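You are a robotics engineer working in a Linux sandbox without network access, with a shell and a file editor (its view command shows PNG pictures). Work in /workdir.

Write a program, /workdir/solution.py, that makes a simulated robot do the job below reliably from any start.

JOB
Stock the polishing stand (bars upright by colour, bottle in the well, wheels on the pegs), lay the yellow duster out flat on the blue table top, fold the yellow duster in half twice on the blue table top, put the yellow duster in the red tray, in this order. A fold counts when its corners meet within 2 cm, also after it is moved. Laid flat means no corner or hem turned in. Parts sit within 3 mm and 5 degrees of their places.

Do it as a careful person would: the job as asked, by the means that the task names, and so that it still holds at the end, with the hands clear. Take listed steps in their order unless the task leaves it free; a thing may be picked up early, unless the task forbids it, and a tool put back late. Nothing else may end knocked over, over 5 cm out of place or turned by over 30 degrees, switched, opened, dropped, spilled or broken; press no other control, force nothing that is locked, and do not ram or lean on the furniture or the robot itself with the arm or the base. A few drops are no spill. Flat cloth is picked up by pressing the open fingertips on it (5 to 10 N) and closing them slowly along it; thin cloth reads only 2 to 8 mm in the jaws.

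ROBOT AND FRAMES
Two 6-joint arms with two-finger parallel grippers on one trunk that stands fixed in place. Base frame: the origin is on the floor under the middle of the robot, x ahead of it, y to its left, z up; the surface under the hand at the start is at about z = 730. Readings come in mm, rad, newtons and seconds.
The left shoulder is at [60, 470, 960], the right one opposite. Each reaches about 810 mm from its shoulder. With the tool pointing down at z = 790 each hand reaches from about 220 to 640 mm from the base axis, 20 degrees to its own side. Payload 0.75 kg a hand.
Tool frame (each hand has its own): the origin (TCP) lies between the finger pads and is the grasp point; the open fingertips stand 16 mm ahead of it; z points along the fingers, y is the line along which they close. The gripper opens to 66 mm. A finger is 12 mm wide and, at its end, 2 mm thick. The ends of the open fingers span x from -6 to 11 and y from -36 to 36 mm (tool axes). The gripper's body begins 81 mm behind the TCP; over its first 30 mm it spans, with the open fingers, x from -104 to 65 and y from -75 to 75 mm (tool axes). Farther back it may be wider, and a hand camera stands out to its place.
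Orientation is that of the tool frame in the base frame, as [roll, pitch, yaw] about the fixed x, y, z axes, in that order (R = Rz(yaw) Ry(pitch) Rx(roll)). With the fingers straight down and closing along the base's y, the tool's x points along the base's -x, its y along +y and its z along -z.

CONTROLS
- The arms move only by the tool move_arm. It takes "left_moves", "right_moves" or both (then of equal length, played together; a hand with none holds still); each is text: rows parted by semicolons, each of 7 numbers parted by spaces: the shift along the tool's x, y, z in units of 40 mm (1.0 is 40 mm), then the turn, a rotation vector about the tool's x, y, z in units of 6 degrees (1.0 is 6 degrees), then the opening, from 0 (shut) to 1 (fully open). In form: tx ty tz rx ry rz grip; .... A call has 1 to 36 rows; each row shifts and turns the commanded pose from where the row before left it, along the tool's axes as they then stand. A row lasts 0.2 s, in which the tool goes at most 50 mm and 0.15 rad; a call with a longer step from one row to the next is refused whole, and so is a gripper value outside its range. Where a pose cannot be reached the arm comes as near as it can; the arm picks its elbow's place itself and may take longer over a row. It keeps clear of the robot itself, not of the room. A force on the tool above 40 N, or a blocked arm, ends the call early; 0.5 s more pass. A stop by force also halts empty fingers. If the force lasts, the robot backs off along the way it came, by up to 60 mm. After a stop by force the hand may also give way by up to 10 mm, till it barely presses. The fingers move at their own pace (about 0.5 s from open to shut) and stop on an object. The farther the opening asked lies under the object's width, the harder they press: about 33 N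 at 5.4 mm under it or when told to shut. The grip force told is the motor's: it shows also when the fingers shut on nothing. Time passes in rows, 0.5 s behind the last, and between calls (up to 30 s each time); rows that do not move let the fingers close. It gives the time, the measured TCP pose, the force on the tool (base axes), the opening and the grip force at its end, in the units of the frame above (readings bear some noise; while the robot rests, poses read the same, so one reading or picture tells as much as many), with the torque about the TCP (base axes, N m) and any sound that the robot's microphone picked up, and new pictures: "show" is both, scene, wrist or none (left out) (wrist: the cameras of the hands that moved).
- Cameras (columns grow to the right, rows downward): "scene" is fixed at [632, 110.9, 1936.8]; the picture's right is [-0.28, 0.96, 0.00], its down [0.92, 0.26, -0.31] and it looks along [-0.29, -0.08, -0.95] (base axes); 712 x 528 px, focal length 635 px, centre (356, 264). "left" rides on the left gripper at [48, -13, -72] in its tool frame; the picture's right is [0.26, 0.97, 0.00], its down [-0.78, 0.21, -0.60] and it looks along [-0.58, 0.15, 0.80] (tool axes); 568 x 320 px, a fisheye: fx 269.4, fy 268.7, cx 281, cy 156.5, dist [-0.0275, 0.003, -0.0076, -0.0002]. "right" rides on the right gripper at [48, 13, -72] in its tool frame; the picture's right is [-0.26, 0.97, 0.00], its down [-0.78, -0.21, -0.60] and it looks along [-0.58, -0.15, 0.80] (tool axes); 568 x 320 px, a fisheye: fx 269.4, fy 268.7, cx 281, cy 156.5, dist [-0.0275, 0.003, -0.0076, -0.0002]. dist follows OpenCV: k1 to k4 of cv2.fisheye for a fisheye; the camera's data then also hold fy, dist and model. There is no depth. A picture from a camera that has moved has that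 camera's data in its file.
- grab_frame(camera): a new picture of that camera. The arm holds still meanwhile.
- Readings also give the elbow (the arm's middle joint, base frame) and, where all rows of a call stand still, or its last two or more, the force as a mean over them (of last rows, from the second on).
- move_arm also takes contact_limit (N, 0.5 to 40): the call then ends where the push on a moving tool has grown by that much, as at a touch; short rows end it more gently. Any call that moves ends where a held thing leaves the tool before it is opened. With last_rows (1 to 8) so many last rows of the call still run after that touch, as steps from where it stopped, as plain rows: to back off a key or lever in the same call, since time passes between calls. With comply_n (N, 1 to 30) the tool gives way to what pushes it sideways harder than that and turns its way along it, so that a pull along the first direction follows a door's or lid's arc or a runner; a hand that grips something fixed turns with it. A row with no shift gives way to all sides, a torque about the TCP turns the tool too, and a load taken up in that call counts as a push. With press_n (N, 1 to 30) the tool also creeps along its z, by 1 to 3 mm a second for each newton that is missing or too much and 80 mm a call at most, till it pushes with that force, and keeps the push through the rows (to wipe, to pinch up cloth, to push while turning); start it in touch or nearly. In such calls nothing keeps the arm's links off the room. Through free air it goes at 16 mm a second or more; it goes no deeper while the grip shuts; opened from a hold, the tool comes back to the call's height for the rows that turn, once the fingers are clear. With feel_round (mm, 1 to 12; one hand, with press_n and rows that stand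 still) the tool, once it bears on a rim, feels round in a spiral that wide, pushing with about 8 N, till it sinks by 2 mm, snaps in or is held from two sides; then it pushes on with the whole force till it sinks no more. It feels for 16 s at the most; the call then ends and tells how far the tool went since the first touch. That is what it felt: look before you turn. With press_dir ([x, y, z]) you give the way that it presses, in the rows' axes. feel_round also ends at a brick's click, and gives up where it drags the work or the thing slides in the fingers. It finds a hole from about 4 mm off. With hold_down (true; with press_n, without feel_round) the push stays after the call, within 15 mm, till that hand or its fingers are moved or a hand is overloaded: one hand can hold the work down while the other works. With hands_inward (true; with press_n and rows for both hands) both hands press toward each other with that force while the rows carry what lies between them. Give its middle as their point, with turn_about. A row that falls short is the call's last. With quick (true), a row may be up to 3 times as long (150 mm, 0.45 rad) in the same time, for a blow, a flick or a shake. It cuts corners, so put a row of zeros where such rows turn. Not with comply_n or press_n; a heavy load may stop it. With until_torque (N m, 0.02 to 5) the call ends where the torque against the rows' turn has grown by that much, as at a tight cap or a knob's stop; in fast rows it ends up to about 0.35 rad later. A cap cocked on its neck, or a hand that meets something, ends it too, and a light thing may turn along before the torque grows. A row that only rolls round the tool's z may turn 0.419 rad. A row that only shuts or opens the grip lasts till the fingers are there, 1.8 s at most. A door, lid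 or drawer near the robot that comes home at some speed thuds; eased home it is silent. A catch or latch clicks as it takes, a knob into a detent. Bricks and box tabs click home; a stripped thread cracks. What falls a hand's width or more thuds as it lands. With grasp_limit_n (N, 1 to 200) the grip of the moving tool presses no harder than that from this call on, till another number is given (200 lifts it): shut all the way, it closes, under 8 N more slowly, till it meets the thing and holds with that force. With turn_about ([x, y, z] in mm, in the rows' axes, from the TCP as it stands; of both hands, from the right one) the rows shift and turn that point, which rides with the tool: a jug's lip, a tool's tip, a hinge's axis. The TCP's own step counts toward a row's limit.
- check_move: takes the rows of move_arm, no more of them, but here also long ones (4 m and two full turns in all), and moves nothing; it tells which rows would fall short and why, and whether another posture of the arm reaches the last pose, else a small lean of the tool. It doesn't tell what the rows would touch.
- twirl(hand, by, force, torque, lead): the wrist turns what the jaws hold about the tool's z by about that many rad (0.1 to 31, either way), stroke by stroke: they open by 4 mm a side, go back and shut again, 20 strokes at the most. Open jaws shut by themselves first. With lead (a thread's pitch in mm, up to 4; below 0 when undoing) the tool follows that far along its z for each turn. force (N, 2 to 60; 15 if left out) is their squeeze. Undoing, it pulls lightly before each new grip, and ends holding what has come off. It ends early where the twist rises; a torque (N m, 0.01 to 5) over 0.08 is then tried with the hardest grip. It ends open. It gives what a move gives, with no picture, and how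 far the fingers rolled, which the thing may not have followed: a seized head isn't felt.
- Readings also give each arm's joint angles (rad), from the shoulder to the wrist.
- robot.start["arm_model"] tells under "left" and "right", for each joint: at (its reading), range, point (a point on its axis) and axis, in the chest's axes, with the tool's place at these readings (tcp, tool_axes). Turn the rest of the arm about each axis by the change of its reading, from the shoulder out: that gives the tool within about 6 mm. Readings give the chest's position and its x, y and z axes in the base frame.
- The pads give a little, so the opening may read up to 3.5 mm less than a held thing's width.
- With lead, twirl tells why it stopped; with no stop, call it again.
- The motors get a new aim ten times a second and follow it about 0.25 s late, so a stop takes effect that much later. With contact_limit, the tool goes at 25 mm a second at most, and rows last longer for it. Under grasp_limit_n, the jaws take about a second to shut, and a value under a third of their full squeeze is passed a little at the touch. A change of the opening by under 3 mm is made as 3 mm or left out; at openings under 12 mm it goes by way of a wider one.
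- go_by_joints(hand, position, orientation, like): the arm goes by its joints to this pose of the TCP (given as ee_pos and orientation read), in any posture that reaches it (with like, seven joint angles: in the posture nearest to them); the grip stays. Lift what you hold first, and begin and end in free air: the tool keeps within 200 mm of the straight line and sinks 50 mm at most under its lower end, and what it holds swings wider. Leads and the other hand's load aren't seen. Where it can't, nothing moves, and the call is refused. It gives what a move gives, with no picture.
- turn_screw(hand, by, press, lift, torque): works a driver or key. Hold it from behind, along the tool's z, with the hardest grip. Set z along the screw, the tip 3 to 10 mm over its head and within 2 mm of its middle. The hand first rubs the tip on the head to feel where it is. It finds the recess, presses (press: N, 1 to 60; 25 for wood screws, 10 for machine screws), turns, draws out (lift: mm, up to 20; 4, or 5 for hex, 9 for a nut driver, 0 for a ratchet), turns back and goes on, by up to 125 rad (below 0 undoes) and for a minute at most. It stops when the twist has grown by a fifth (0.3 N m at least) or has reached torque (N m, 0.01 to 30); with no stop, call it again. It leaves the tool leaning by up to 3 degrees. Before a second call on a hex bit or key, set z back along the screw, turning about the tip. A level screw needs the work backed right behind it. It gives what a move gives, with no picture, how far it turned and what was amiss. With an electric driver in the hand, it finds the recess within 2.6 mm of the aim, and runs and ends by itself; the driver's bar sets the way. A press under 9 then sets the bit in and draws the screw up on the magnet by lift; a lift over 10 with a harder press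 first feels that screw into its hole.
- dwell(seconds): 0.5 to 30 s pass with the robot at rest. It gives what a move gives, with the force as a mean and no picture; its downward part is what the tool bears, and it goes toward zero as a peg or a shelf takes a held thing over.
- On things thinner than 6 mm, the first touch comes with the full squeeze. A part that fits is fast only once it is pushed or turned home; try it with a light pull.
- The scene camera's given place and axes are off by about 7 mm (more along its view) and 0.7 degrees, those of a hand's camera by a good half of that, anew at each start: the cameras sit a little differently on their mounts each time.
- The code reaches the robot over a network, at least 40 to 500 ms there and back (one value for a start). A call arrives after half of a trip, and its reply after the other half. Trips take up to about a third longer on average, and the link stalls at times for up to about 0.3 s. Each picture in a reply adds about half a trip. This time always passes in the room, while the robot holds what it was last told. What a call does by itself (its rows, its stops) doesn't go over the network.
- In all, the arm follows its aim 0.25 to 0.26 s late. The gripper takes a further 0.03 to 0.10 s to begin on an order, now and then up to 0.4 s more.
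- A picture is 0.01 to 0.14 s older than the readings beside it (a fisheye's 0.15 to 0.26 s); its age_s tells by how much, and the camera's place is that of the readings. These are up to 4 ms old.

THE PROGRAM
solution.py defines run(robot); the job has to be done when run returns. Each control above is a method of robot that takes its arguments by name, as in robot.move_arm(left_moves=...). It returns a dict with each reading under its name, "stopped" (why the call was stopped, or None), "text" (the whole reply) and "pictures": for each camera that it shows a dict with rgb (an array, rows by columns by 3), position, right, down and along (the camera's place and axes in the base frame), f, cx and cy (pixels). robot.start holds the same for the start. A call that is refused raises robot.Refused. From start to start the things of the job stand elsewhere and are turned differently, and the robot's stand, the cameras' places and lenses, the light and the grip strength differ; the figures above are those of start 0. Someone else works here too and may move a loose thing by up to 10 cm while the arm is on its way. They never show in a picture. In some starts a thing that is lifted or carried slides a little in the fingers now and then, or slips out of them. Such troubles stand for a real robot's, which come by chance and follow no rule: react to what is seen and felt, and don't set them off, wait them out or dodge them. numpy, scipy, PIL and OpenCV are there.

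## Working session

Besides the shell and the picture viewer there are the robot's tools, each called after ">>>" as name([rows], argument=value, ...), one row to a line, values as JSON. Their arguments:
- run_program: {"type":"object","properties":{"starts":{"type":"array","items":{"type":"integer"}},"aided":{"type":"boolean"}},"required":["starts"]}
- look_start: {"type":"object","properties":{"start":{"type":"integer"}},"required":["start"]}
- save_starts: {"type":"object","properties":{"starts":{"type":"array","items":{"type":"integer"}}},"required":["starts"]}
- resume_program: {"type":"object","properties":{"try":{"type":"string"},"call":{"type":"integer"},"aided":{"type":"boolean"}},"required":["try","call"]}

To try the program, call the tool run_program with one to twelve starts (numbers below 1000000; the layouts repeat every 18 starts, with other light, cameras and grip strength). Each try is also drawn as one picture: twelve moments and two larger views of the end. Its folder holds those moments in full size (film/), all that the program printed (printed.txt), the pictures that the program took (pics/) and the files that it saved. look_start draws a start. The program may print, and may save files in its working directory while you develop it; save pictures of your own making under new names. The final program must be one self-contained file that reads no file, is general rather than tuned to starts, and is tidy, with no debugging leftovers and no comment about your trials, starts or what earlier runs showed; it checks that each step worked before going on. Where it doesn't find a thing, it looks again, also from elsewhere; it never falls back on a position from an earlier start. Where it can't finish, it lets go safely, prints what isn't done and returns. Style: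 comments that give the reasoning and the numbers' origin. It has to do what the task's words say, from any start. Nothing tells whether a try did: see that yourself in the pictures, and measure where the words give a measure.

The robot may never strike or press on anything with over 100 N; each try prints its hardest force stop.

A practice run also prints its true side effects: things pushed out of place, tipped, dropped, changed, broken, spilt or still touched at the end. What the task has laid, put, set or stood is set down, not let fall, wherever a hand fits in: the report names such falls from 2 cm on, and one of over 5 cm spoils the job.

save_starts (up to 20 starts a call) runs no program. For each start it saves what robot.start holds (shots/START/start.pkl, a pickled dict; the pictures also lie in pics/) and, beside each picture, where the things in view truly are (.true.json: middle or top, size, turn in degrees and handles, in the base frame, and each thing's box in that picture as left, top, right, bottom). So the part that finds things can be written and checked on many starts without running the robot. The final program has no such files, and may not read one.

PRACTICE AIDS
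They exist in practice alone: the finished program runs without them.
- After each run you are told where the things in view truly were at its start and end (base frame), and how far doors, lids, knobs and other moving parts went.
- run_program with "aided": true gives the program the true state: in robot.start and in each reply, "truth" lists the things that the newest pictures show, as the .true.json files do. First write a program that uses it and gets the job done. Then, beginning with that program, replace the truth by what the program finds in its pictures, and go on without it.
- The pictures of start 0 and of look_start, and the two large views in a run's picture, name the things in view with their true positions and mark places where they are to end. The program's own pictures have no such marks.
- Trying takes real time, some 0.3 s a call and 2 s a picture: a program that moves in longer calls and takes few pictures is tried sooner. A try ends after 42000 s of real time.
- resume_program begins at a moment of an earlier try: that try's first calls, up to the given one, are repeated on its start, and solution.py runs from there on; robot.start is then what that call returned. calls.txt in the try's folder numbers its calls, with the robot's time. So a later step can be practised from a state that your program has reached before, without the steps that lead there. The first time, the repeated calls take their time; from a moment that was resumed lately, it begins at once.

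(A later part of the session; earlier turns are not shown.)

```bash
cd /workdir && grep -n "def \|^class " src/30_world.py src/45_room.py src/20_vision.py dev/exp.py dev/folds.py; sed -n '/def park/,/def calibrate/p' src/30_world.py | head -90; sed -n '/^def report/,/^def [a-z]*(/p;' dev/folds.py dev/exp.py | head -60
```

```text
src/30_world.py:14:def stand_edges():
src/30_world.py:29:def table_edges():
src/30_world.py:37:def fingertip_edges(width):
src/30_world.py:51:def finger_bodies(width):
src/30_world.py:58:def box_points(x0, x1, y0, y1, z0, z1):
src/30_world.py:62:def arm_bodies(arm):
src/30_world.py:70:class World(Mover):
src/30_world.py:83:    def __init__(self, robot):
src/30_world.py:93:    def mount(self, arm, errors=None):
src/30_world.py:98:    def camera_pose(self, arm, read_q, errors):
src/30_world.py:103:    def thing_pose(self, name, errors=None):
src/30_world.py:107:    def stand(self):
src/30_world.py:111:    def table(self):
src/30_world.py:114:    def look(self, arm=None):
src/30_world.py:135:    def over_table(self, points, margin=0.0):
src/30_world.py:141:    def seen_from(self, view, thing, errors=None):
src/30_world.py:148:    def adjust(self, scale=0.6):
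src/30_world.py:154:        def residuals(x):
src/30_world.py:167:    def sight_stand(self, view, search):
src/30_world.py:190:    def sight_fingers(self, views):
src/30_world.py:206:    def sight_table(self, view, reach):
src/30_world.py:210:    def park(self, *arms):
src/30_world.py:221:    def blue_middle(self, view):
src/30_world.py:230:    def find_table_and_stand(self, view):
src/30_world.py:232:        def best_of(edges, trials, blur):
src/30_world.py:257:    def viewpoint(self, arm, target, yaw, lean, lowest=150.0):
src/30_world.py:268:    def calibrate(self):
src/45_room.py:7:def spaced(*ranges):
src/45_room.py:18:def hand_points(width):
src/45_room.py:25:class Columns:
src/45_room.py:28:    def __init__(self, columns):
src/45_room.py:33:    def clearance(self, points):
src/45_room.py:41:class Pilot(Finder):
src/45_room.py:44:    def obstacles(self, but=None):
src/45_room.py:65:    def fly(self, arm, goal, load=np.zeros((0, 3)), opening=None, but=None):
src/20_vision.py:3:class Lens:
src/20_vision.py:6:    def __init__(self, picture):
src/20_vision.py:11:    def stretch(self, angle):
src/20_vision.py:14:    def pixels(self, X):
src/20_vision.py:21:    def rays(self, pixels):
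src/20_vision.py:32:def given_pose(picture):
src/20_vision.py:37:class View:
src/20_vision.py:40:    def __init__(self, picture, pose):
src/20_vision.py:50:    def project(self, points, pose=None):
src/20_vision.py:54:    def lift(self, pixels, height):
src/20_vision.py:59:    def spots(self, height=0.0):
src/20_vision.py:63:    def colours(self, pixels, blur=0.6):
src/20_vision.py:69:    def shows(self, pixels, border=3):
src/20_vision.py:75:    def silhouette(self, points):
src/20_vision.py:82:    def cover(self, points, margin=2):
src/20_vision.py:85:    def table_chroma(self, region):
src/20_vision.py:92:    def painted(self, colour):
src/20_vision.py:111:def grown(mask, pixels):
src/20_vision.py:117:def blobs(mask, least):
src/20_vision.py:124:def mask_pixels(mask):
src/20_vision.py:134:def edge_line(a, b, across, mix, step=4.0):
src/20_vision.py:141:def edge_box(x0, x1, y0, y1, z, mix, inward, step=4.0):
src/20_vision.py:148:def ring(radius, z, count=32):
src/20_vision.py:153:def edge_ring(centre, radius, mix, inward, count=32):
src/20_vision.py:158:def edge_pixels(view, seen_from, edges):
src/20_vision.py:167:class Matches:
src/20_vision.py:170:    def __init__(self, view, seen_from, edges, reach):
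src/20_vision.py:188:    def misses(self, seen_from):
src/20_vision.py:191:    def hits(self, seen_from, within=0.9):
src/20_vision.py:195:def softened(misses, scale):
src/20_vision.py:200:def fit_edges(view, edges, seen_from, spread, reaches=(8, 5, 3, 2)):
src/20_vision.py:215:def edge_score(view, seen_from, edges, blur=2.0):
dev/exp.py:1:def queued():
dev/folds.py:1:def rel(w, tag):
dev/folds.py:3:def G(**k): globals().update(k)
dev/folds.py:4:def peek(w, tag):
dev/folds.py:9:def survey(w, cloth, tag='', high=110):
dev/folds.py:16:def tc(w, tag):
dev/folds.py:20:def tug(w, c, k, pull=14, force=3):
dev/folds.py:28:def drag(w, start, vec, force=3, thick=0, span=0):
dev/folds.py:34:def f1r(w, cloth, over=34., x=322., run=160., up=25., spy=False, low=20):
dev/folds.py:51:def rimgrip(w, c, deep=15., pitch=45., gape=40., z=9., zc=27., side=6., spy=False):
dev/folds.py:58:    def P(d, width, h): q = tips_at(at(end - d * left, h), angle_of(ahead), 0, -pitch * DEG); return q.moved(width / 2 * upper_finger(q))
dev/folds.py:65:def ulay(w, R=128., over=0., low=20., speed=14, spy=False, p1=None, comb=24, cz=15):
dev/folds.py:78:def fr(w, c, a={}, b={}, u={}, spy=True, tray=True):
dev/folds.py:82:def edge(c, point, way, half=12):
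dev/folds.py:84:def rimgrip(w, c, inside=10., pitch=45., gape=40., z=9., zc=27., side=55., spy=False):
dev/folds.py:90:    def P(d, width, h): q = tips_at(at(spot + d * left, h), angle_of(ahead), 0, -pitch * DEG); return q.moved(width / 2 * upper_finger(q))
dev/folds.py:98:def ulay(w, dR=-2., over=4., low=20., speed=14, spy=False, p1=None, comb=24, cz=15, sweep=8.):
    def park(self, *arms):
        """Beside the shoulders the hands hide nothing of the table from above."""
        paths = {}
        for arm in arms or self.arms:
            outward = np.sign(arm.shoulder[1])
            goal = Pose(arm.shoulder + (215, outward * 170, 10), hand_turn(outward * 20 * DEG))
            if norm(arm.pose.p - goal.p) > 40:
                paths[arm] = arm.swing(goal)
        if paths:
            self.play(paths)

    def blue_middle(self, view):
        """The table's middle by the blue in the scene camera's picture, good to 1 cm. The platform may hide the
        near edge, so the distance is taken from the far one, of which the last 9 mm don't show as blue."""
        blue = blobs((norm(view.chroma - view.reference) < 0.09) & view.clear, 5000)
        if not blue:
            return None
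        low, high = np.percentile(view.lift(mask_pixels(grown(blue[0], -2)), 0), (1, 99), axis=0)
        return high[0] + 9 - TABLE_HALF[0], (low[1] + high[1]) / 2

    def find_table_and_stand(self, view):
        """First places of both in the scene camera's picture. True if they are found."""
        def best_of(edges, trials, blur):
            return max(trials, key=lambda t: edge_score(view, on_table(*t).inv() * view.pose, edges, blur))

        middle = self.blue_middle(view)
        if not middle:
            return False
        trials = itertools.product(middle[0] + np.arange(-10, 11, 10), middle[1] + np.arange(-100, 101, 10),
                                   np.arange(-8, 9, 2) * DEG)
        self.given["table"] = np.array(best_of(TABLE_EDGES[::2], trials, 3.0))

        grey = blobs(grown(grown(view.painted("grey") & self.over_table(view.spots(), -15), -2), 2), 1500)
        if not grey:
            return False
        middle = np.median(view.lift(mask_pixels(grey[0]), 12), 0)
        trials = itertools.product(middle[0] + np.arange(-18, 19, 6), middle[1] + np.arange(-18, 19, 6),
                                   np.arange(-180, 180, 4) * DEG)
        self.given["stand"] = np.array(best_of(STAND_EDGES[::3], trials, 2.0))
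        for reach in (6, 4, 2, 2):
            self.sightings = [("stand", Matches(view, self.seen_from(view, "stand"), STAND_EDGES, reach))]
            self.sight_table(view, 2 * reach)
            self.adjust(reach / 4)
        matches = self.sightings[0][1]
        note("scene stand", matches.hits(self.seen_from(view, "stand")), matches.sought, self.stand.p, self.table.p)
        return matches.hits(self.seen_from(view, "stand")) > 0.45 * matches.sought

    def viewpoint(self, arm, target, yaw, lean, lowest=150.0):
        """The nearest pose in reach whose camera has `target` in the free part of its picture."""
        R = hand_turn(yaw, lean)
        sight = R @ unit(np.array([-0.4, -0.08 * np.sign(self.given[arm.name].p[1]), 0.92]))
        for distance in range(150, 560, 20):
            pose = Pose(target - distance * sight - R @ self.given[arm.name].p, R)
            if (pose.p[2] > TABLE_Z + lowest and arm.room(pose) > 0.03 and pose.p[0] > PLATFORM_X + 60
                    and pose.p[0] < self.table.p[0] + TABLE_HALF[0] - 150):
                return pose
        return None

    def calibrate(self):
```

```bash
cd /workdir && cat src/45_room.py; sed -n 1,33p dev/folds.py; cat dev/hm.py; cat dev/dry.py; cat dev/t91.py; cat dev/fq.sh dev/o.sh; ls runs | tail -30 | tr '\n' ' '
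```

```text
# ---------------------------------------------------------------- keeping the hand clear

TIP_X = 3.4                             # the middle of the fingertips along the tool's x
FLIGHT = 105.0                          # over the table; the tallest thing, the bottle in its well, is 86


def spaced(*ranges):
    return np.array(list(itertools.product(*(np.linspace(a, b, int((b - a) / 14) + 2) if b > a else [a]
                                             for a, b in ranges))))


# The gripper's body as described, and a box round the camera.
HAND_BODY = np.vstack([spaced((-104, 65), (-75, 75), (-81, -81)), spaced((30, 72), (-34, 34), (-61, -61)),
                       spaced((72, 72), (-34, 34), (-110, -75)), spaced((65, 65), (-75, 75), (-125, -95)),
                       spaced((-104, -104), (-40, 40), (-125, -95)), spaced((45, 45), (-40, 40), (-200, -140))])


def hand_points(width):
    """Points on the hand in the tool frame. The fingers widen and thicken from their tips on."""
    fingers = [(x, side * (width / 2 + out), TIP - up) for up in range(0, 76, 6) for side in (-1, 1)
               for x in (-1.4 - 0.19 * up, 8.2 + 0.15 * up) for out in (0.0, 2 + 0.6 * up)]
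    return np.vstack([fingers, HAND_BODY])


class Columns:
    """Obstacles as upright columns: (pose, half sizes, rounding, top over the table) each."""

    def __init__(self, columns):
        self.middles = np.array([pose.p[:2] for pose, *_ in columns])
        self.turns = np.exp(-1j * np.array([pose.yaw for pose, *_ in columns]))
        self.halves, self.radii, self.tops = (np.array([column[k] for column in columns], float) for k in (1, 2, 3))

    def clearance(self, points):
        local = ((points[:, None, :2] - self.middles) @ (1, 1j)) * self.turns
        dx, dy = np.abs(local.real) - self.halves[:, 0], np.abs(local.imag) - self.halves[:, 1]
        aside = np.hypot(dx.clip(0), dy.clip(0)) + np.maximum(dx, dy).clip(None, 0) - self.radii
        over = points[:, 2:] - TABLE_Z - self.tops
        return (np.hypot(aside.clip(0), over.clip(0)) + np.maximum(aside, over).clip(None, 0)).min()


class Pilot(Finder):
    """Moves the hands between the things."""

    def obstacles(self, but=None):
        stand = self.stand
        columns = [(on_table(PLATFORM_X - 500, 0), (500, 590), 0, PLATFORM_Z - TABLE_Z),
                   (self.table * Pose((TABLE_HALF[0] + 470, 0, 0)), (500, 2000), 0, 2000),    # the wall's rails
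                   (stand * Pose((np.mean(RACK[:2]), np.mean(RACK[2:]), 0)),
                    (np.ptp(RACK[:2]) / 2, np.ptp(RACK[2:]) / 2), 0, RACK_TOP),
                   (stand * Pose((*WELL, 0)), (0, 0), WELL_RADIUS, RACK_TOP)]
        columns += [(stand * Pose((*peg, 0)), (0, 0), 5, PEG_TOP) for peg in PEGS]
        columns += [(self.tray * Pose(R=rot_z(k * np.pi / 2)) * Pose((TRAY_HALF - 3, 0, 0)), (3, TRAY_HALF), 0, TRAY_RIM)
                    for k in range(4)]
        for part in self.loose + self.seated:
            if part is but:
                continue
            top = part.points[:, 2].max() - TABLE_Z
            if part.upright and part.kind != "bar":
                columns.append((part.pose, (0, 0), SHAPES[part.kind][:, 0].max(), top))
            else:
                (x, y), size, angle = cv2.minAreaRect(part.points[:, :2].astype(np.float32))
                columns.append((on_table(x, y, angle * DEG), np.divide(size, 2), 0, top))
        return Columns(columns)

    def fly(self, arm, goal, load=np.zeros((0, 3)), opening=None, but=None):
        """Swing to a goal, by the lowest arc that keeps the hand and its load (tool frame) clear."""
        columns, here = self.obstacles(but), arm.pose
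        points = np.vstack([hand_points(max(arm.width, opening or 0)), load])
        enough = min(15.0, columns.clearance(here(points)) - 3, columns.clearance(goal(points)) - 3)
        ways = []
        for height in (0, FLIGHT + 10, FLIGHT + 50, FLIGHT + 100):
            a, b = (pose.raised(max(0.0, TABLE_Z + height - pose(points)[:, 2].min())) for pose in (here, goal))
            path = (line(here, a) if a.p[2] > here.p[2] else []) + arm.swing(b, a)
            path += line(b, goal) if b.p[2] > goal.p[2] else []
            ways.append((min(columns.clearance(pose(points)) for pose in path), path))
            if ways[-1][0] > enough:
                break
        return self.play({arm: max(ways, key=lambda way: way[0])[1]}, None if opening is None else {arm: opening})
def rel(w, tag):
    w.release(); cloth = w.duster(); report(w, tag, cloth); return cloth
def G(**k): globals().update(k)
def peek(w, tag):
    if hasattr(w, 'rig'):
        w.rig.snap(); print('  ', tag, w.rig.s.corners().astype(int).tolist()); return
    if K.get('wrist'): w.look(w.right)
    w.look(); cloth_truth(w, tag); note('jaws', w.left.width, w.right.width)
def survey(w, cloth, tag='', high=110):
    middle, ahead, size = cloth.frame(); a = w.left; ns = []
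    for k, (x, y) in enumerate(((45, 15), (45, -20), (45, -55))):
        pose = tips_at(at(middle + x * ahead + y * left_of(ahead), high), angle_of(ahead), -0 * DEG)
        w.fly(a, pose, opening=66) if not k else w.go(a, pose)
        ns.append(w.look(a).number)
    note('SURVEY', tag, ns)
def tc(w, tag):
    w.look(); t = true(w, 'yellow duster')[0]; c = np.array(t['own_corners']) - (0, 0, 730)
    d = norm(c[:, None] - c); 
    note(tag, 'TC', c.astype(int).tolist(), 'top %d' % (t['top_z'] - 730), 'd', np.round([d[0, 2], d[1, 3]]) if d[d > 0].min() > 120 else np.round(np.unique(d[(d > 0) & (d < 120)])[-2:])); return c
def tug(w, c, k, pull=14, force=3):
    q = c.quad(); arm = w.left
    for end in q[[k, k - 2]]:
        out = unit(end - q.mean(0)); spots = [at(end + (s - 45) * out, 0) for s in np.linspace(0, pull, 5)]
        path = max(([tips_at(spot, bearing(arm, spot), lean * DEG) for spot in spots] for lean in (0, 8, -8, 16, -16, 24, -24, 32, 40)), key=lambda path: min(0.06, *map(arm.room, path)))
        w.touch(arm, path[0], 0, force)
        w.play({arm: [pose.moved(arm.pose.p + arm.slack - path[0].p) for pose in path[1:]]}, pressing=True)
        w.go(arm, arm.pose.raised(30), speed=6); w.let_go(arm); tc(w, 'tugged')
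def drag(w, start, vec, force=3, thick=0, span=0):
    arm = w.left; spots = [at(start + s * vec, thick) for s in np.linspace(0, 1, int(norm(vec) / 5) + 1)]
    path = max(([tips_at(spot, bearing(arm, spot), lean * DEG) for spot in spots] for lean in (0, 8, -8, 16, -16, 24, -24, 32, 40)), key=lambda path: min(0.06, *map(arm.room, path)))
    w.touch(arm, path[0], span, force)
    w.play({arm: [pose.moved(arm.pose.p + arm.slack - path[0].p) for pose in path[1:]]}, pressing=True)
    w.go(arm, arm.pose.raised(30), speed=6); w.let_go(arm)
"""python3 dev/hm.py run:n,n,n ... height maps"""
from off import *
def grain(v):
    g=np.log(v.rgb@np.array([.2,.5,.3],np.float32)+8); return cv2.GaussianBlur(g,(0,0),0.7)-cv2.GaussianBlur(g,(0,0),2.2)
def relief(views,centre,half=95,res=0.7,hs=np.arange(-4,44,1.0),win=4):
    g=np.arange(-half,half,res); XY=np.dstack(np.meshgrid(centre[0]+g,centre[1]+g,indexing='ij')); G=[np.dstack([grain(v).clip(-.04,.04),grown(v.painted('yellow'),-3)]).astype(np.float32) for v in views]; bl=lambda x: cv2.GaussianBlur(x,(0,0),win/res); S=[]
    for h in hs:
        P=np.dstack([XY,np.full(XY.shape[:2],730+h)]); W=[cv2.remap(a,v.project(P).astype(np.float32),None,cv2.INTER_LINEAR) for a,v in zip(G,views)]; num=den=0
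        for a,b in itertools.combinations(W,2): m=a[...,1]*b[...,1]; num=num+a[...,0]*b[...,0]*m; den=den+(a[...,0]**2+b[...,0]**2)/2*m
        S.append(bl(num)/(bl(den)+2e-6))
    S=np.array(S); return XY,hs[S.argmax(0)],S.max(0)
if __name__=='__main__':
  ims=[]
  for arg in sys.argv[1:]:
    run,ns=arg.split(':'); V=[load('/workdir/runs/%s/v%03d.pkl'%(run,int(n))) for n in ns.split(',')]; t=[t for t in V[0].truth if t['name']=='yellow duster'][0]
    XY,H,S=relief(V,np.mean(t['own_corners'],0)[:2]+(-65,72)); print(arg,np.percentile(S[60:-60,60:-60],[10,50,90]).round(2).tolist())
    im=(cv2.applyColorMap(np.clip((H+2)*8,0,255).astype(np.uint8),cv2.COLORMAP_TURBO)[...,::-1]*(S>0.3)[...,None]).astype(np.uint8).copy()
    dots(im,((np.array(t['own_corners'])[:,:2]-XY[0,0])/0.7)[:,::-1],r=2); ims.append(np.hstack([img(V[len(V)//2])[::-1,::-1],cv2.resize(im,(320,320))]))
  show(ims,1,0.8)
"""dry run helpers: restore a checkpoint with a fake robot that follows paths exactly"""
from off import *
import types
def restore(path):
    w=Folder.__new__(Folder); w.left=Arm.__new__(Arm); w.right=Arm.__new__(Arm); w.arms=(w.left,w.right); w.sightings=[]
    class U(pickle.Unpickler):
        def persistent_load(s,i): return Pose(i[1],i[2]) if i[0]=='Pose' else getattr(w,i[1]) if i[0]=='Arm' else Part(i[1],Pose(i[2],i[3])) if i[0]=='Part' else None
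    d=U(open(path,'rb')).load(); w.__dict__.update(d['w'])
    for k,v in d['arms'].items(): getattr(w,k).__dict__.update(v)
    w.truth=d['truth']; w.log=[]
    def play(paths,openings=None,pressing=False,**o):
        for arm,path in paths.items():
            qs=np.array([arm.q]+[arm.solve(p) for p in path]); jump=np.abs(np.diff(qs,axis=0)).max()
            if jump>0.5: print('   JUMP',arm.name,jump.round(2))
            arm.read_q=arm.solve(path[-1])-arm.offset
            if openings and arm in openings: arm.width=arm.opening=max(2.5,np.atleast_1d(openings[arm])[-1])
        w.log.append(paths)
    def still(openings,rows=1,**o):
        for arm,v in openings.items(): arm.width=arm.opening=max(2.5,np.atleast_1d(v)[-1])
    w.play=play; w.hold_still=still; w.press=lambda arm,f,way: play({arm:[arm.pose.raised(-9)]})
    return w
def note(*a):
    if a[0] not in ('pressed','pinched') or (a[0]=='pressed' and VERB): print('  ',*[('%.2f'%x if isinstance(x,float) else x) for x in a])
VERB=False
lib.note=note
import traceback; lib.traceback=traceback
from dry import *
import sys
exec(open('/workdir/dev/folds.py').read(), lib.__dict__)
for ck,v in (('142_start89/ck359','142_start89/v359'),('124_start64/ck255','124_start64/v255')):
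    w=restore('/workdir/runs/%s.pkl'%ck); c=cloth_in(load('/workdir/runs/%s.pkl'%v)); 
    def send(rows,o):
        for a in rows: a.width=a.opening=2.5
    w.send=send
    lib.f1r(w,c)
#!/bin/sh
# compact fold log of a run
cd /workdir; for d in runs/$1_start*; do echo "## ${d#*start}"; grep -E '\] (= |LOST (fold|into|swivel|face|even)|PARAMS|Trace|pinched both)' $d/out.txt | sed -E 's/ [0-9]+s [0-9]+w\]//; s/^\[//; s/, /,/g; s/fold_first/F1/; s/fold_second/F2/; s/into_tray/TR/; s/swivel/SW/; s/face_tray/FT/; s/even_out/EO/; s/ fill 0?/ /; s/short /s/; s/pinched both/pb/; s/\. +/ /g;s/\.\]/]/' | awk '/PARAMS|pb/{printf "%s ", $0; next}{print}'; done
#!/bin/sh
cd /workdir; date +%H:%M; for d in $(ls -d runs/* | tail -${1:-1}); do echo $d; grep -v -E 'CHECKPOINT|pressed|resumed|= start|swivel|gaps|scoop|SLIDE|tugged' $d/out.txt | sed -E 's/ [0-9]+s [0-9]+w\]//; s/, /,/g; s/ open [0-9.]+//; s/CLOTH //' | cut -c1-190; done
142_start74 142_start75 142_start76 142_start77 142_start78 142_start80 142_start82 142_start84 142_start89 142_start97 143_start89 144_start89 145_start89 146_start89 147_start89 148_start89 149_start89 150_start89 151_start89 152_start89 153_start89 154_start89 155_start89 156_start89 157_start89 158_start89 159_start89 160_start89 161_start89 162_start89 
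```

```bash
cd /workdir && for s in 75 77 78 82 84 97; do grep -B4 -A2 "stretched" runs/142_start$s/out.txt | head -8 | cut -c1-230; echo; done; grep -n "^32[3-9] \|^32[3-9]:" runs/142_start82/calls.txt | cut -c1-300; head -3 runs/142_start82/calls.txt | cut -c1-300
```

```text
[276 548s 815w] CHECKPOINT 
[276 548s 819w] DOING TRWT
[280 560s 831w] pressed left [512.3  95.  732.3] [ 0.7 -1.   2.3] [-9.4  7.6  8.6] heading -88.37 lean 6.00
[281 564s 845w] pinched left [ 1.6 -3.   2. ] [-7.8  7.8  9.2] 2.40
[282 569s 869w] TEXT left hand out of reach, approached as far as the arm can: row 20 (row 20: the arm is stretched; short by 21.0 mm and 0.07 rad)
[287 582s 908w] SPREAD? CLOTH [[621, 346, 1], [472, 125, 1], [411, 113, 7], [441, 191, 1]] top 31.00 open 0.41
[287 582s 908w] RECT [318.3 121.4] [97.2  6.8 17.4  5.3] 184.11 [(3.9, 0.5), (1.7, 0.5), (3.1, 0.1)] [(265, False), (263, True), (108, False), (278, False)]

[231 446s 706w] CHECKPOINT 
[231 446s 706w] DOING TW!RT
[235 456s 722w] pressed left [338.4  28.  731.4] [ 2.3 -3.2  1.4] [-1.9  2.9 10. ] heading 0.63 lean 0.00
[236 463s 782w] pinched left [ 1.2 -4.2  1.6] [-0.9  0.1  9.3] 6.50
[237 468s 815w] TEXT left hand out of reach, approached as far as the arm can: row 16 (row 16: the arm is stretched; short by 23.0 mm and 0.087 rad)
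[242 483s 865w] SPREAD? CLOTH [[492, 193, 1], [413, -30, 2], [304, 23, 1], [534, 59, 2]] top 39.00 open 0.45
[242 483s 865w] RECT [178.7 262.1] [46.9  1.8  1.3 57.7] 195.19 [(1.9, 0.5), (0.5, 0.9), (1.8, 0.3)] [(96, False), (114, False), (178, False), (107, False), (231, False), (178, False)]

[268 600s 1098w] HANDS TIGHT -6.08
[270 610s 1134w] STOP stopped in row 3 (right hand): the held thing left the tool; the comma
[270 610s 1134w] TEXT left hand out of reach, approached as far as the arm can: row 2 (row 2: joint 6 at its end (1 is at the shoulder); short by 25.0 mm and 0.017 rad)
[270 610s 1134w] LOST TWFIWIL! ['<lambda>', 'lay_back', 'fling', 'carry_both', 'bear']
[274 621s 1169w] TEXT left hand out of reach, approached as far as the arm can: row 16 (row 16: the arm is stretched; short by 8.0 mm and 0.087 rad)
[279 635s 1202w] SPREAD? CLOTH [[289, 31, 1], [463, 31, 5], [568, 272, 9], [334, 170, 19]] top 29.00 open 0.48
[279 635s 1203w] RECT [159.8 317.9] [ 0.3  0.8 47.9 10.4] 199.90 [(1.4, 0.6)] [(270, False)]

[320 655s 1224w] DOING TTTTTTTT
[324 667s 1242w] pressed left [385.3  52.7 733.3] [ 2.3 -2.4  3.3] [-2.6  3.  12. ] heading -154.43 lean 0.00
[325 669s 1252w] STOP stopped in row 4 (left hand): the held thing left the tool; the comman
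[325 669s 1252w] pinched left [ 2.  -2.9  3.8] [-0.1  0.3  3.5] 11.80
[326 676s 1276w] TEXT left hand out of reach, approached as far as the arm can: row 23 (row 23: the arm is stretched; short by 8.0 mm and 0.052 rad)
[327 681s 1280w] STOP stopped in row 20 (left hand): the arm was blocked; the commanded pose
[327 681s 1280w] LOST TTTTTTTT! ['<lambda>', 'trail', 'lay_trail', 'carry', 'bear']

[258 552s 1174w] CHECKPOINT 
[258 552s 1174w] DOING TTTTW!W!T
[262 565s 1187w] pressed left [267.4 -27.1 731.8] [-1.7 -2.   1.8] [-4.8  8.   8.4] heading 179.71 lean 18.00
[263 574s 1218w] pinched left [-1.  -4.4  1.6] [-4.5  6.2  8.9] 3.80
[264 580s 1243w] TEXT left hand out of reach, approached as far as the arm can: row 22 (row 22: the arm is stretched; short by 3.0 mm and 0.017 rad)
[269 592s 1276w] SPREAD? CLOTH [[546, 237, 1], [385, 119, 1], [323, -86, 1], [453, 39, 1]] top 25.00 open 0.55
[269 592s 1276w] RECT [152.1 338. ] [32.1  2.1 43.   5.4] 213.85 [(4.1, 0.3), (1.7, 0.4), (3.2, 0.2), (3.4, 0.2)] [(156, False), (113, False), (303, True), (151, False), (111, False), (293, False)]

[528 1441s 2986w] CHECKPOINT 
[528 1441s 2986w] DOING TTT
[532 1451s 3002w] pressed left [321.1 125.2 732.4] [ 1.6 -1.9  2.4] [-4.4  3.5 11. ] heading 44.54 lean 0.00
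[533 1460s 3053w] pinched left [ 3.4 -2.4  2.6] [-0.6  0.9  8.3] 4.60
[534 1466s 3081w] TEXT left hand out of reach, approached as far as the arm can: row 22 (row 22: the arm is stretched; short by 6.0 mm and 0.035 rad)
[539 1479s 3115w] SPREAD? CLOTH [[331, 72, 17], [383, -5, 1], [443, 169, 1], [462, 205, 21]] top 42.00 open 0.34
[539 1479s 3115w] RECT [120.6 281.3] [ 0.3 32.3 81.8  5.7] 169.53 [] []

323:323 664.8 s move_arm
324:324 666.7 s move_arm
325:325 668.9 s move_arm
326:326 675.6 s move_arm
327:327 681.3 s move_arm
328:328 683.0 s move_arm
329:329 683.9 s move_arm
1 4.1 s move_arm
2 4.2 s grab_frame
3 10.2 s move_arm
```

```bash
cd /workdir && ./b.sh main_k5 && cat > dev/t93.py <<'E'
from dry import *
import sys
np.set_printoptions(suppress=True,precision=2,linewidth=200)
for ck in sys.argv[1:]:
    run,n=ck.split('@')
    w=restore('/workdir/runs/%s/ck%s.pkl'%(run,n)); c=cloth_in(load('/workdir/runs/%s/v%s.pkl'%(run,n)))
    l,move=w.next_move(c,w.done); print(ck,l); move()
    for paths in w.log[-3:-1]:
        for a,p in paths.items():
            print(a.name,len(p))
            for k,x in enumerate(p): print('  ',k+1,np.round(x(PINCH)-(0,0,730)),a.solve(x),round(a.room(x),2))
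print(w.left.low,w.left.high,w.left.crook)
E
cd dev && python3 t93.py 142_start75@276 | head -60; python3 - <<'E'
import pickle
s=pickle.load(open('/workdir/shots/0/start.pkl','rb'))
for n in('left','right'):
    m=s['arm_model'][n]; print(m['at'],m['range'],m['axis'])
E
```

```text
142_start75@276 T
left 24
   1 [511.  96.   7.] [-0.67  1.07  0.85 -0.08  1.16  0.84] 0.1
   2 [511.  96.  29.] [-0.67  1.03  0.84 -0.07  1.21  0.77] 0.13
   3 [511.  96.  51.] [-0.67  1.    0.83 -0.07  1.25  0.7 ] 0.16
   4 [511.  96.  73.] [-0.67  0.97  0.8  -0.06  1.3   0.63] 0.19
   5 [511.  96.  94.] [-0.68  0.95  0.77 -0.05  1.36  0.56] 0.21
   6 [511.  96. 116.] [-0.68  0.94  0.73 -0.05  1.42  0.5 ] 0.22
   7 [511.  96. 138.] [-0.68  0.93  0.67 -0.04  1.48  0.43] 0.2
   8 [511.  96. 160.] [-0.68  0.94  0.58 -0.04  1.56  0.36] 0.12
   9 [511.  96. 181.] [-0.68  0.86  0.66 -0.03  1.51  0.3 ] 0.2
   10 [511.  98. 202.] [-0.68  0.86  0.58 -0.02  1.59  0.23] 0.11
   11 [509. 111. 220.] [-0.67  0.81  0.63 -0.02  1.6   0.18] 0.16
   12 [508. 124. 237.] [-0.65  0.76  0.67 -0.01  1.61  0.14] 0.2
   13 [506. 138. 254.] [-0.64  0.71  0.69 -0.01  1.63  0.09] 0.22
   14 [504. 151. 271.] [-0.62  0.67  0.7  -0.    1.66  0.04] 0.24
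   15 [502. 164. 288.] [-0.61  0.64  0.71 -0.    1.69 -0.  ] 0.24
   16 [500. 177. 306.] [-0.59  0.61  0.7  -0.    1.73 -0.05] 0.23
   17 [499. 190. 323.] [-0.57  0.58  0.68 -0.    1.77 -0.09] 0.22
   18 [497. 204. 340.] [-0.55  0.56  0.66 -0.    1.82 -0.13] 0.19
   19 [495. 217. 357.] [-0.53  0.55  0.61 -0.    1.87 -0.17] 0.15
   20 [493. 230. 374.] [-0.5   0.55  0.55 -0.    1.93 -0.22] 0.09
   21 [491. 243. 391.] [-0.48  0.47  0.64 -0.    1.88 -0.26] 0.17
   22 [490. 250. 411.] [-0.47  0.43  0.64 -0.    1.87 -0.31] 0.17
   23 [490. 250. 433.] [-0.47  0.43  0.56 -0.    1.89 -0.38] 0.09
   24 [490. 250. 440.] [-0.47  0.37  0.64 -0.    1.81 -0.45] 0.17
left 20
   1 [400. 168. 422.] [-0.72  0.23  0.91 -0.    1.73 -0.7 ] 0.41
   2 [319.  96. 440.] [-0.96  0.28  0.78 -0.    1.82 -0.94] 0.31
   3 [343. 117. 338.] [-0.89  0.31  1.07 -0.    1.71 -0.85] 0.43
   4 [354. 127. 216.] [-0.86  0.35  1.41  0.    1.37 -0.82] 0.77
   5 [360. 132. 213.] [-0.84  0.36  1.42  0.    1.37 -0.8 ] 0.77
   6 [379. 150. 206.] [-0.78  0.36  1.43  0.    1.34 -0.74] 0.8
   7 [399. 167. 198.] [-0.72  0.38  1.44  0.    1.32 -0.69] 0.78
   8 [418. 185. 190.] [-0.67  0.4   1.44  0.    1.31 -0.63] 0.76
   9 [438. 202. 182.] [-0.61  0.42  1.42  0.    1.3  -0.57] 0.74
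   10 [457. 220. 174.] [-0.56  0.45  1.4   0.    1.29 -0.52] 0.71
   11 [474. 235. 160.] [-0.51  0.49  1.39  0.    1.26 -0.47] 0.67
   12 [491. 250. 144.] [-0.47  0.53  1.37  0.    1.24 -0.43] 0.63
   13 [507. 265. 128.] [-0.43  0.58  1.35  0.    1.22 -0.39] 0.58
   14 [523. 280. 113.] [-0.39  0.63  1.31  0.    1.2  -0.35] 0.53
   15 [540. 294.  97.] [-0.35  0.69  1.27  0.    1.19 -0.31] 0.48
   16 [554. 307.  77.] [-0.32  0.75  1.23  0.    1.17 -0.28] 0.42
   17 [568. 320.  57.] [-0.29  0.81  1.17  0.    1.16 -0.25] 0.35
   18 [582. 332.  38.] [-0.26  0.77  1.34 -0.    0.88 -0.22] 0.39
   19 [595. 344.  17.] [-0.23  0.78  1.41 -0.    0.69 -0.2 ] 0.38
   20 [598. 347.   9.] [-0.22  0.8   1.4  -0.    0.68 -0.19] 0.36
[-2.97 -1.74  0.47 -2.    0.2  -2.97] [2.99 1.16 2.75 2.   2.14 2.99] 0.1959256072593804
[0.74316, 0.2721, 0.0, 1.48353, 0.0, 1.40098, 0.73932] [[-3.05433, 3.05433], [-1.81514, 1.22173], [0.0, 0.0], [0.03491, 3.10669], [-3.05433, 3.05433], [-1.8326, 2.19911], [-3.05433, 3.05433]] [[0.0, 0.0, -1.0], [0.6766, 0.7364, 0.0], [0.0, 0.0, 0.0], [0.6766, 0.7364, 0.0], [-0.7239, 0.6651, 0.1837], [0.6766, 0.7364, 0.0], [0.011, -0.0101, 0.9999]]
[1.05453, 0.2618, 0.0, 1.16291, 0.00157, 1.73241, 1.04859] [[-3.05433, 3.05433], [-1.81514, 1.22173], [0.0, 0.0], [0.03491, 3.10669], [-3.05433, 3.05433], [-1.8326, 2.19911], [-3.05433, 3.05433]] [[0.0, 0.0, 1.0], [-0.8696, 0.4937, 0.0], [0.0, 0.0, 0.0], [-0.8696, 0.4937, 0.0], [0.4884, 0.8604, 0.1455], [-0.8697, 0.4935, 0.0015], [-0.009, -0.0127, -0.9999]]
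```

```bash
cd /workdir; grep -h -o "the commanded pose.*" runs/*/printed.txt runs/*/out.txt 2>/dev/null | sort | uniq -c | sort -rn | head -5; grep -h "out of reach" runs/1[2-6]*/out.txt | sed -E 's/.*\(row [0-9]+: //; s/short by.*//' | sort | uniq -c | sort -rn | head; grep -h "STOP" runs/142*/out.txt runs/124*/out.txt | sed -E 's/.*hand\): //' | cut -c1-25 | sort | uniq -c | sort -rn
```

```text
     37 the commanded pose is now t
      7 the commanded pose now l
      1 the commanded pose now lies on the row's line, as far along as the tool got
      1 the commanded pose now li
      1 the commanded pose is now the measured one
     75 joint 2, 3 at its end (1 is at the shoulder); 
     16 joint 3 at its end (1 is at the shoulder); 
     13 the arm is stretched; 
     12 joint 6 at its end (1 is at the shoulder); 
      7 joint 2, 5 at its end (1 is at the shoulder); 
      7 joint 2, 3, 5 at its end (1 is at the shoulder); 
      2 joint 5 at its end (1 is at the shoulder); 
      2 joint 2 at its end (1 is at the shoulder); 
      1 the arm can't take that pose from this posture; 
      1 [855 2567s 4127w] unroll out of reach
     69 it sank and bears again, 
     19 the held thing left the t
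      3 the force on the tool pas
      1 the arm was blocked; the 
```

```bash
cd /workdir/dev && cat > t94.py <<'E'
from dry import *
import glob
for s in (75,77,78,82,84,97):
    out=[]
    for ck in sorted(glob.glob('/workdir/runs/142_start%d/ck*.pkl'%s))[:26]:
        w=restore(ck); out.append('%s:%s'%(ck[-7:-4],'/'.join('%.1f'%(norm(rotvec(a.aim_R@a.read_pose.R.T))/DEG) for a in w.arms)))
    print(s,np.round(w.left.offset*1000),' '.join(out[::2]))
E
python3 t94.py
```

```text
75 [ 24.  -4.  -2. -38.  33.   2.] 238:4.0/0.0 251:4.0/0.5 276:1.8/0.2 298:1.7/0.3 320:1.5/0.2 345:1.5/0.1 367:1.6/0.4 389:1.8/0.4 411:1.5/0.4 436:1.6/0.3 455:1.4/0.1 474:1.5/0.3 496:1.8/0.3
77 [-0.  3.  5. 36.  4. 31.] 193:0.8/2.0 205:0.6/2.0 231:1.0/1.7 259:2.0/1.9 294:2.0/1.5 328:1.8/2.1 349:1.9/2.2 361:2.0/2.2 389:1.9/2.1 411:2.0/2.1 433:1.8/2.1 461:2.1/2.2 489:2.2/2.0
78 [-14.  11. -13.  25. -45. -27.] 181:0.9/2.1 193:1.6/2.0 227:0.7/2.1 251:0.8/2.2 279:1.0/1.7 298:0.9/1.6 320:1.6/1.7 342:1.7/1.7 364:0.8/1.7 386:1.6/1.7 408:0.8/1.7 436:0.9/1.8 464:0.9/2.0
82 [  9.  -4.  -3. -30.   3.  27.] 242:0.7/1.8 254:0.7/1.8 276:1.7/1.8 298:1.8/1.8 320:1.0/1.7 340:0.0/1.7 354:0.0/1.7 368:0.0/1.7 382:0.0/1.7 396:0.0/1.7 410:0.0/1.7 424:0.0/1.7 438:0.0/1.7
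84 [-17.   6.   1.  72.  37. -20.] 179:1.0/2.0 191:1.0/1.9 213:0.8/2.0 241:0.9/1.9 269:0.9/1.9 291:1.0/1.9 313:1.0/1.9 335:1.2/1.9 357:1.2/1.9 379:1.1/1.9 407:1.1/1.9 437:1.1/2.1 461:1.3/1.9
97 [-10.   2.   1.  22.  -5. -13.] 253:1.2/2.0 265:1.1/1.9 293:1.3/2.0 328:1.2/1.9 362:1.2/2.2 381:1.2/2.0 392:1.8/1.9 411:1.3/1.9 445:1.2/2.1 478:1.3/1.9 505:1.4/2.1 517:1.1/2.1 539:1.5/2.1
```

```bash
cd /workdir/dev && cat > t94.py <<'E'
from dry import *
import glob
for d in sorted(glob.glob('/workdir/runs/142_start*')):
    out=[]; cks=sorted(glob.glob(d+'/ck*.pkl'))
    for ck in (cks[0],cks[len(cks)//2],cks[-1]):
        w=restore(ck); out.append('%s:%s'%(ck[-7:-4],'/'.join(str(np.round(rot_z(-a.read_q[0])@rotvec(a.aim_R@a.forward(a.read_q+a.play(a.q)*a.side).R.T)*1000).astype(int).tolist()).replace(' ','') for a in w.arms)))
    print(d[-2:],' '.join(out), open(d+'/out.txt').read().count('left the tool'),open(d+'/out.txt').read().count('sank'))
E
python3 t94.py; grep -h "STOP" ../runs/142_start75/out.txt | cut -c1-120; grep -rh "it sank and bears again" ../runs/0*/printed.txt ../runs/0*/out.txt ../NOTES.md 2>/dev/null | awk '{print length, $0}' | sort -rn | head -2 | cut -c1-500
```

```text
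72 192:[8,-21,4]/[-21,-15,-8] 416:[10,-26,7]/[-22,-17,-8] 637:[6,-24,2]/[-25,-18,-4] 0 1
73 266:[9,-25,-2]/[-14,-13,-10] 453:[9,-26,-2]/[-16,-12,-14] 641:[3,-21,5]/[-14,-6,-8] 0 1
74 187:[0,-17,-4]/[-27,-19,-29] 416:[9,-17,-31]/[-29,-23,-26] 657:[7,-15,-37]/[-30,-12,-30] 2 2
75 238:[68,10,-7]/[-1,-9,2] 455:[26,-5,-3]/[-2,-6,2] 685:[30,0,1]/[1,-7,5] 0 7
76 351:[5,-24,2]/[-50,-5,-46] 564:[6,-22,6]/[-6,-18,4] 804:[-3,-23,2]/[-2,-19,-2] 0 7
77 193:[11,-19,0]/[-29,-13,-11] 400:[29,-18,9]/[-17,-15,33] 614:[30,-25,12]/[-20,-13,28] 1 2
78 181:[7,-23,0]/[-30,-20,-10] 386:[10,-15,-4]/[-29,-20,2] 612:[9,-16,-5]/[-34,-18,1] 1 3
80 293:[2,-22,-4]/[-21,-15,-5] 475:[16,-19,13]/[5,-9,17] 638:[21,-14,7]/[2,-8,21] 1 3
82 242:[3,-21,0]/[-27,-10,-10] 452:[45,-6,-1]/[-26,-11,-9] 745:[44,-8,-2]/[-28,-9,-9] 1 2
84 179:[3,-24,2]/[-28,-16,-19] 357:[14,-24,-4]/[-31,-12,-13] 562:[11,-21,2]/[-25,-13,-21] 0 2
89 222:[0,-19,13]/[-49,-8,-5] 423:[7,-15,-8]/[-48,-6,-4] 636:[2,-14,-6]/[-53,-8,-5] 0 2
97 253:[-19,-20,-3]/[-31,11,-1] 463:[-15,-26,-4]/[-35,4,-3] 672:[23,-21,6]/[-33,4,-4] 2 2
[46 105s 164w] STOP stopped in row 3 (left hand): it sank and bears again, or is held from
[70 148s 207w] STOP stopped in row 3 (right hand): it sank and bears again, or is held fro
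[116 235s 299w] STOP stopped in row 3 (right hand): it sank and bears again, or is held fro
[161 307s 379w] STOP stopped in row 3 (left hand): it sank and bears again, or is held from
[173 325s 402w] STOP stopped in row 3 (left hand): it sank and bears again, or is held from
[207 388s 469w] STOP stopped in row 3 (right hand): it sank and bears again, or is held fro
[229 427s 513w] STOP stopped in row 3 (right hand): it sank and bears again, or is held fro
131 [151 431s 390w] STOP stopped in row 3 (right hand): it sank and bears again, or is held from two sides; the commanded pose is now t
131 [150 402s 361w] STOP stopped in row 3 (right hand): it sank and bears again, or is held from two sides; the commanded pose is now t
```

```bash
cd /workdir && cp -r src src_old12 && python3 - <<'E'
import re
def sub(f,a,b,n=1):
    s=open(f).read(); assert s.count(a)>=1,(f,a); open(f,'w').write(s.replace(a,b) if n==0 else s.replace(a,b,n))
f='src/10_arm.py'
sub(f,'''        self.offset = np.zeros(6)  ''','''        self.senses = np.where([1, 0, 0, 1, 0, 1], -np.sign(self.shoulder[1]), 1)      # the left arm is the mirror image
        self.offset = np.zeros(6)  ''')
sub(f,'''        self.width = reply[self.name + "_width"]
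''','''        self.strayed = np.abs(np.delete(reply[self.name + "_joint angles"], 2) * self.senses - self.read_q).max() > 0.4
        self.width = reply[self.name + "_width"]
''')
sub(f,'''    def aims(self, path):''','''    def find_aim(self):
        """Reckon the commanded axes anew, since stops change them. Parked, the hand droops 22 mrad from them."""
        self.aim_R = rot(-0.022 * rot_z(self.q[0])[:, 1]) @ self.forward(self.read_q + self.play(self.q) * self.side).R

    def aims(self, path):''')
sub(f,'''            if norm(rotvec(arm.aim_R @ arm.read_pose.R.T)) > 5 * DEG:
''','''            if "measured" in (reply["stopped"] or "") or norm(rotvec(arm.aim_R @ arm.read_pose.R.T)) > 5 * DEG:
''')
sub(f,'''    def go(self, arm, *goals''','''    def regain_posture(self, arm, goal):
        """Bring an arm whose elbow or wrist has flipped over to a goal in free air, in the posture that all plans assume."""
        q = arm.solve(goal)
        try:
            arm.read(self.robot.go_by_joints(hand=arm.name, position=goal.p.tolist(), like=np.insert(q * arm.senses, 2, 0).tolist(),
                                             orientation=Rotation.from_matrix(goal.R).as_euler("xyz").tolist()))
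        except self.robot.Refused:
            return
        arm.aim_R, arm.slack = goal.R, np.zeros(3)

    def go(self, arm, *goals''')
f='src/30_world.py'
sub(f,'''            if norm(arm.pose.p - goal.p) > 40:
                paths[arm] = arm.swing(goal)
        if paths:
            self.play(paths)
''','''            for pose in (goal, arm.pose.toward(goal, 0.5).raised(100), arm.pose.raised(100)):
                if arm.strayed:
                    note("STRAYED", arm.name)
                    self.regain_posture(arm, pose)
            if norm(arm.pose.p - goal.p) > 40:
                paths[arm] = arm.swing(goal)
        if paths and not self.play(paths):
            for arm in paths:
                was = arm.aim_R  # dbg
                arm.find_aim()
                if norm(rotvec(was @ arm.aim_R.T)) > 0.015: note("AIM", arm.name, rotvec(was @ arm.aim_R.T) * 1000)  # dbg
''')
f='src/60_hands.py'
sub(f,'''            totals = (totals + steps).min(1) + 0.3 * np.abs(TILTS) + 100 * (0.05 - rooms).clip(0) + 0.3 * (15 - gaps).clip(0)
''','''            totals = (totals + steps).min(1) + 0.3 * np.abs(TILTS) + 100 * (0.05 - rooms).clip(0) + 0.3 * (15 - gaps).clip(0)
            totals += (0.75 - joints[-1][:, 2]).clip(0)     # with the elbow bent less, under 2 cm of reach are left
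''')
E
grep -n "park(" src/*.py | cut -c1-110; cat dev/t90.py | head -30
```

```text
src/30_world.py:210:    def park(self, *arms):
src/30_world.py:276:        self.park()
src/30_world.py:301:            self.park(arm)
src/50_stock.py:137:                self.park(self.other(arm))
src/50_stock.py:149:            self.park()
src/50_stock.py:161:        self.park(self.other(arm))
src/50_stock.py:298:                self.park(arm)
src/50_stock.py:362:            self.park()
src/70_duster.py:203:                self.park(self.other(arm))
src/70_duster.py:240:            self.park(self.right)
src/70_duster.py:244:            self.park(arm)
src/90_job.py:8:        world.park()
from dry import *
w=restore('/workdir/runs/142_start89/ck359.pkl'); a=w.right
for z in (20,60,110,145,170):
    out=[]
    for x in (290,322,370,420,470,514):
        y=0
        while max(a.room(p) for p in reaching(a,at((x,y),z),np.pi/2) if p(HAND_BODY)[:,2].min()>745)>0.02: y+=3
        out.append(y-3)
    print(z,out)
a=w.left
for y in (-20,30,80,130):
  for x in (350,400):
    print(y,x,[max([p for p in range(-20,50,5) if a.room(tips_at(at((x,y),22),0,l*DEG,p*DEG))>0.02],default=None) for l in (0,10,20)])
```

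```bash
cd /workdir && python3 - <<'E'
for f in ('dev/debug.py','dev/dry.py'):
    s=open(f).read()
    a="    for k, v in d['arms'].items(): getattr(w, k).__dict__.update(v)\n" if 'debug' in f else "    for k,v in d['arms'].items(): getattr(w,k).__dict__.update(v)\n"
    assert a in s
    s=s.replace(a,a+"    for a in w.arms: a.senses = np.where([1, 0, 0, 1, 0, 1], -np.sign(a.shoulder[1]), 1); a.strayed = False\n")
    open(f,'w').write(s)
E
./b.sh main_k5; ls runs/162_start89 | tr '\n' ' '; cat runs/162_start89/out.txt | grep -v CHECK | cut -c1-220; sed -n '/def find_tray/,/^    def /p' src/40_parts.py
```

```text
calls.txt ck360.pkl ck380.pkl ck397.pkl ck408.pkl film film.png out.txt pics printed.txt solution.py v360.pkl v373.pkl v375.pkl v380.pkl v383.pkl v385.pkl v386.pkl v388.pkl v392.pkl v393.pkl v397.pkl v408.pkl [0 0s 0w] resumed /workdir/runs/142_start89/ck359.pkl 0.53
[359 0s 0w] JOB fr(w,c,a=dict(over=28,x=350,run=150),b=dict(side=69,inside=11),u=dict(sweep=0,over=1))
[360 0s 1w] = start [[-150, 150, 1], [128, 142, 18], [146, -140, 2], [-139, -140, 2]] top 18 GAP [] [291. 289.] short 10 fill 0.990 0 None
[364 941s 10w] pressed left [412.5 352.3 732.6] [ 1.  -0.7  2.6] [-5.4  1.9  8.7] heading -88.02 lean 0.00
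[368 952s 30w] pressed right [420.6  89.5 736.2] [1.4 4.6 6.1] [-6.5 -6.6  9.1] heading 91.98 lean 36.00
[369 959s 48w] pinched both 4.50 2.70
[372 969s 67w] tilts [np.float64(0.465141116195269), np.float64(59.93949535282304)]
[373 969s 68w] hung CLOTH [[502, 464, 33], [537, 438, 43], [513, 161, 8], [503, 171, 2]] top 174.00 open 0.13
[373 969s 68w] jaws 2.20 2.70
[374 973s 78w] tilts [np.float64(0.37181808653899223), np.float64(40.00983885016249)]
[375 973s 79w] down CLOTH [[467, 453, 13], [463, 440, 44], [482, 164, 5], [481, 170, 1]] top 62.00 open 0.46
[375 973s 79w] jaws 2.20 2.50
[380 990s 91w] = f1 [[68, 142, 5], [62, 133, 46], [69, -141, 5], [69, -135, 1]] top 46 GAP [(42, 10), (7, 6)] [148. 287.] short 7 fill 0.995 3 None
[380 990s 91w] spot [401.6 418.3] right [415.9 158.3] overhang 29.65
[380 990s 91w] clear [14, 5, 5] room 0.56
[382 997s 96w] under [1.7 0.8 1. ]
[384 999s 102w] flat grip 3.60 [-1.   4.8 30.1]
[386 999s 105w] held CLOTH [[456, 449, 7], [455, 447, 51], [482, 167, 6], [481, 172, 1]] top 51.00 open 0.48
[386 999s 105w] jaws 3.60 49.70
[386 999s 105w] tips [400.6 423.1  30.1] deep 24.77
[386 999s 105w] room 0.59 p1 37
[388 1004s 118w] apex CLOTH [[447, 360, 119], [460, 319, 140], [482, 169, 6], [481, 174, 1]] top 143.00 open 0.31
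[388 1004s 118w] jaws 3.10 49.70
[388 1004s 118w] room 0.13 35.74
[389 1008s 128w] tips [-3.   3.1 15.8]
[391 1011s 132w] tips [ 2.1 -3.  23.1]
[393 1011s 135w] down CLOTH [[466, 209, 51], [460, 160, 9], [482, 168, 5], [482, 173, 1]] top 51.00 open 0.25
[393 1011s 135w] jaws 3.20 49.70
[397 1021s 146w] = f2 [[71, -67, 17], [61, -70, 1], [69, -56, 2], [69, -51, 1]] top 19 GAP [23 20] [149. 154.] short 8 fill 0.990 4 None
[397 1021s 147w] scoop 0.55 0.51 14.68
[403 1034s 159w] held 3.80
[408 1048s 193w] = tray [[72, -68, 16], [65, -73, 6], [69, -69, 6], [69, -66, 5]] top 22 GAP [13  9] [149. 150.] short 8 fill 0.999 1 None
    def find_tray(self, view):
        """The tray is the one large red thing on the table. True if it is found."""
        for blob, area in patches(view, "red", self.over_table(view.spots(), 10)):
            if area > 15000:
                outline, (x, y, _) = Outline(view, blob), view.lift(mask_pixels(blob).mean(0), 10)
                fits = [outline.fit(TRAY, lambda v: on_table(x + v[0], y + v[1], yaw + v[2]), (40, 40, 1.0))
                        for yaw in (0.0, 45 * DEG)]
                best = max(fits, key=lambda pose: outline.match(pose(TRAY)))
                if outline.match(best(TRAY)) > 0.85:
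                    self.tray = on_table(*best.p[:2], wrap(best.yaw, np.pi / 2))
                    return True
        return False

    def on_stand(self, points, margin=0.0):
```

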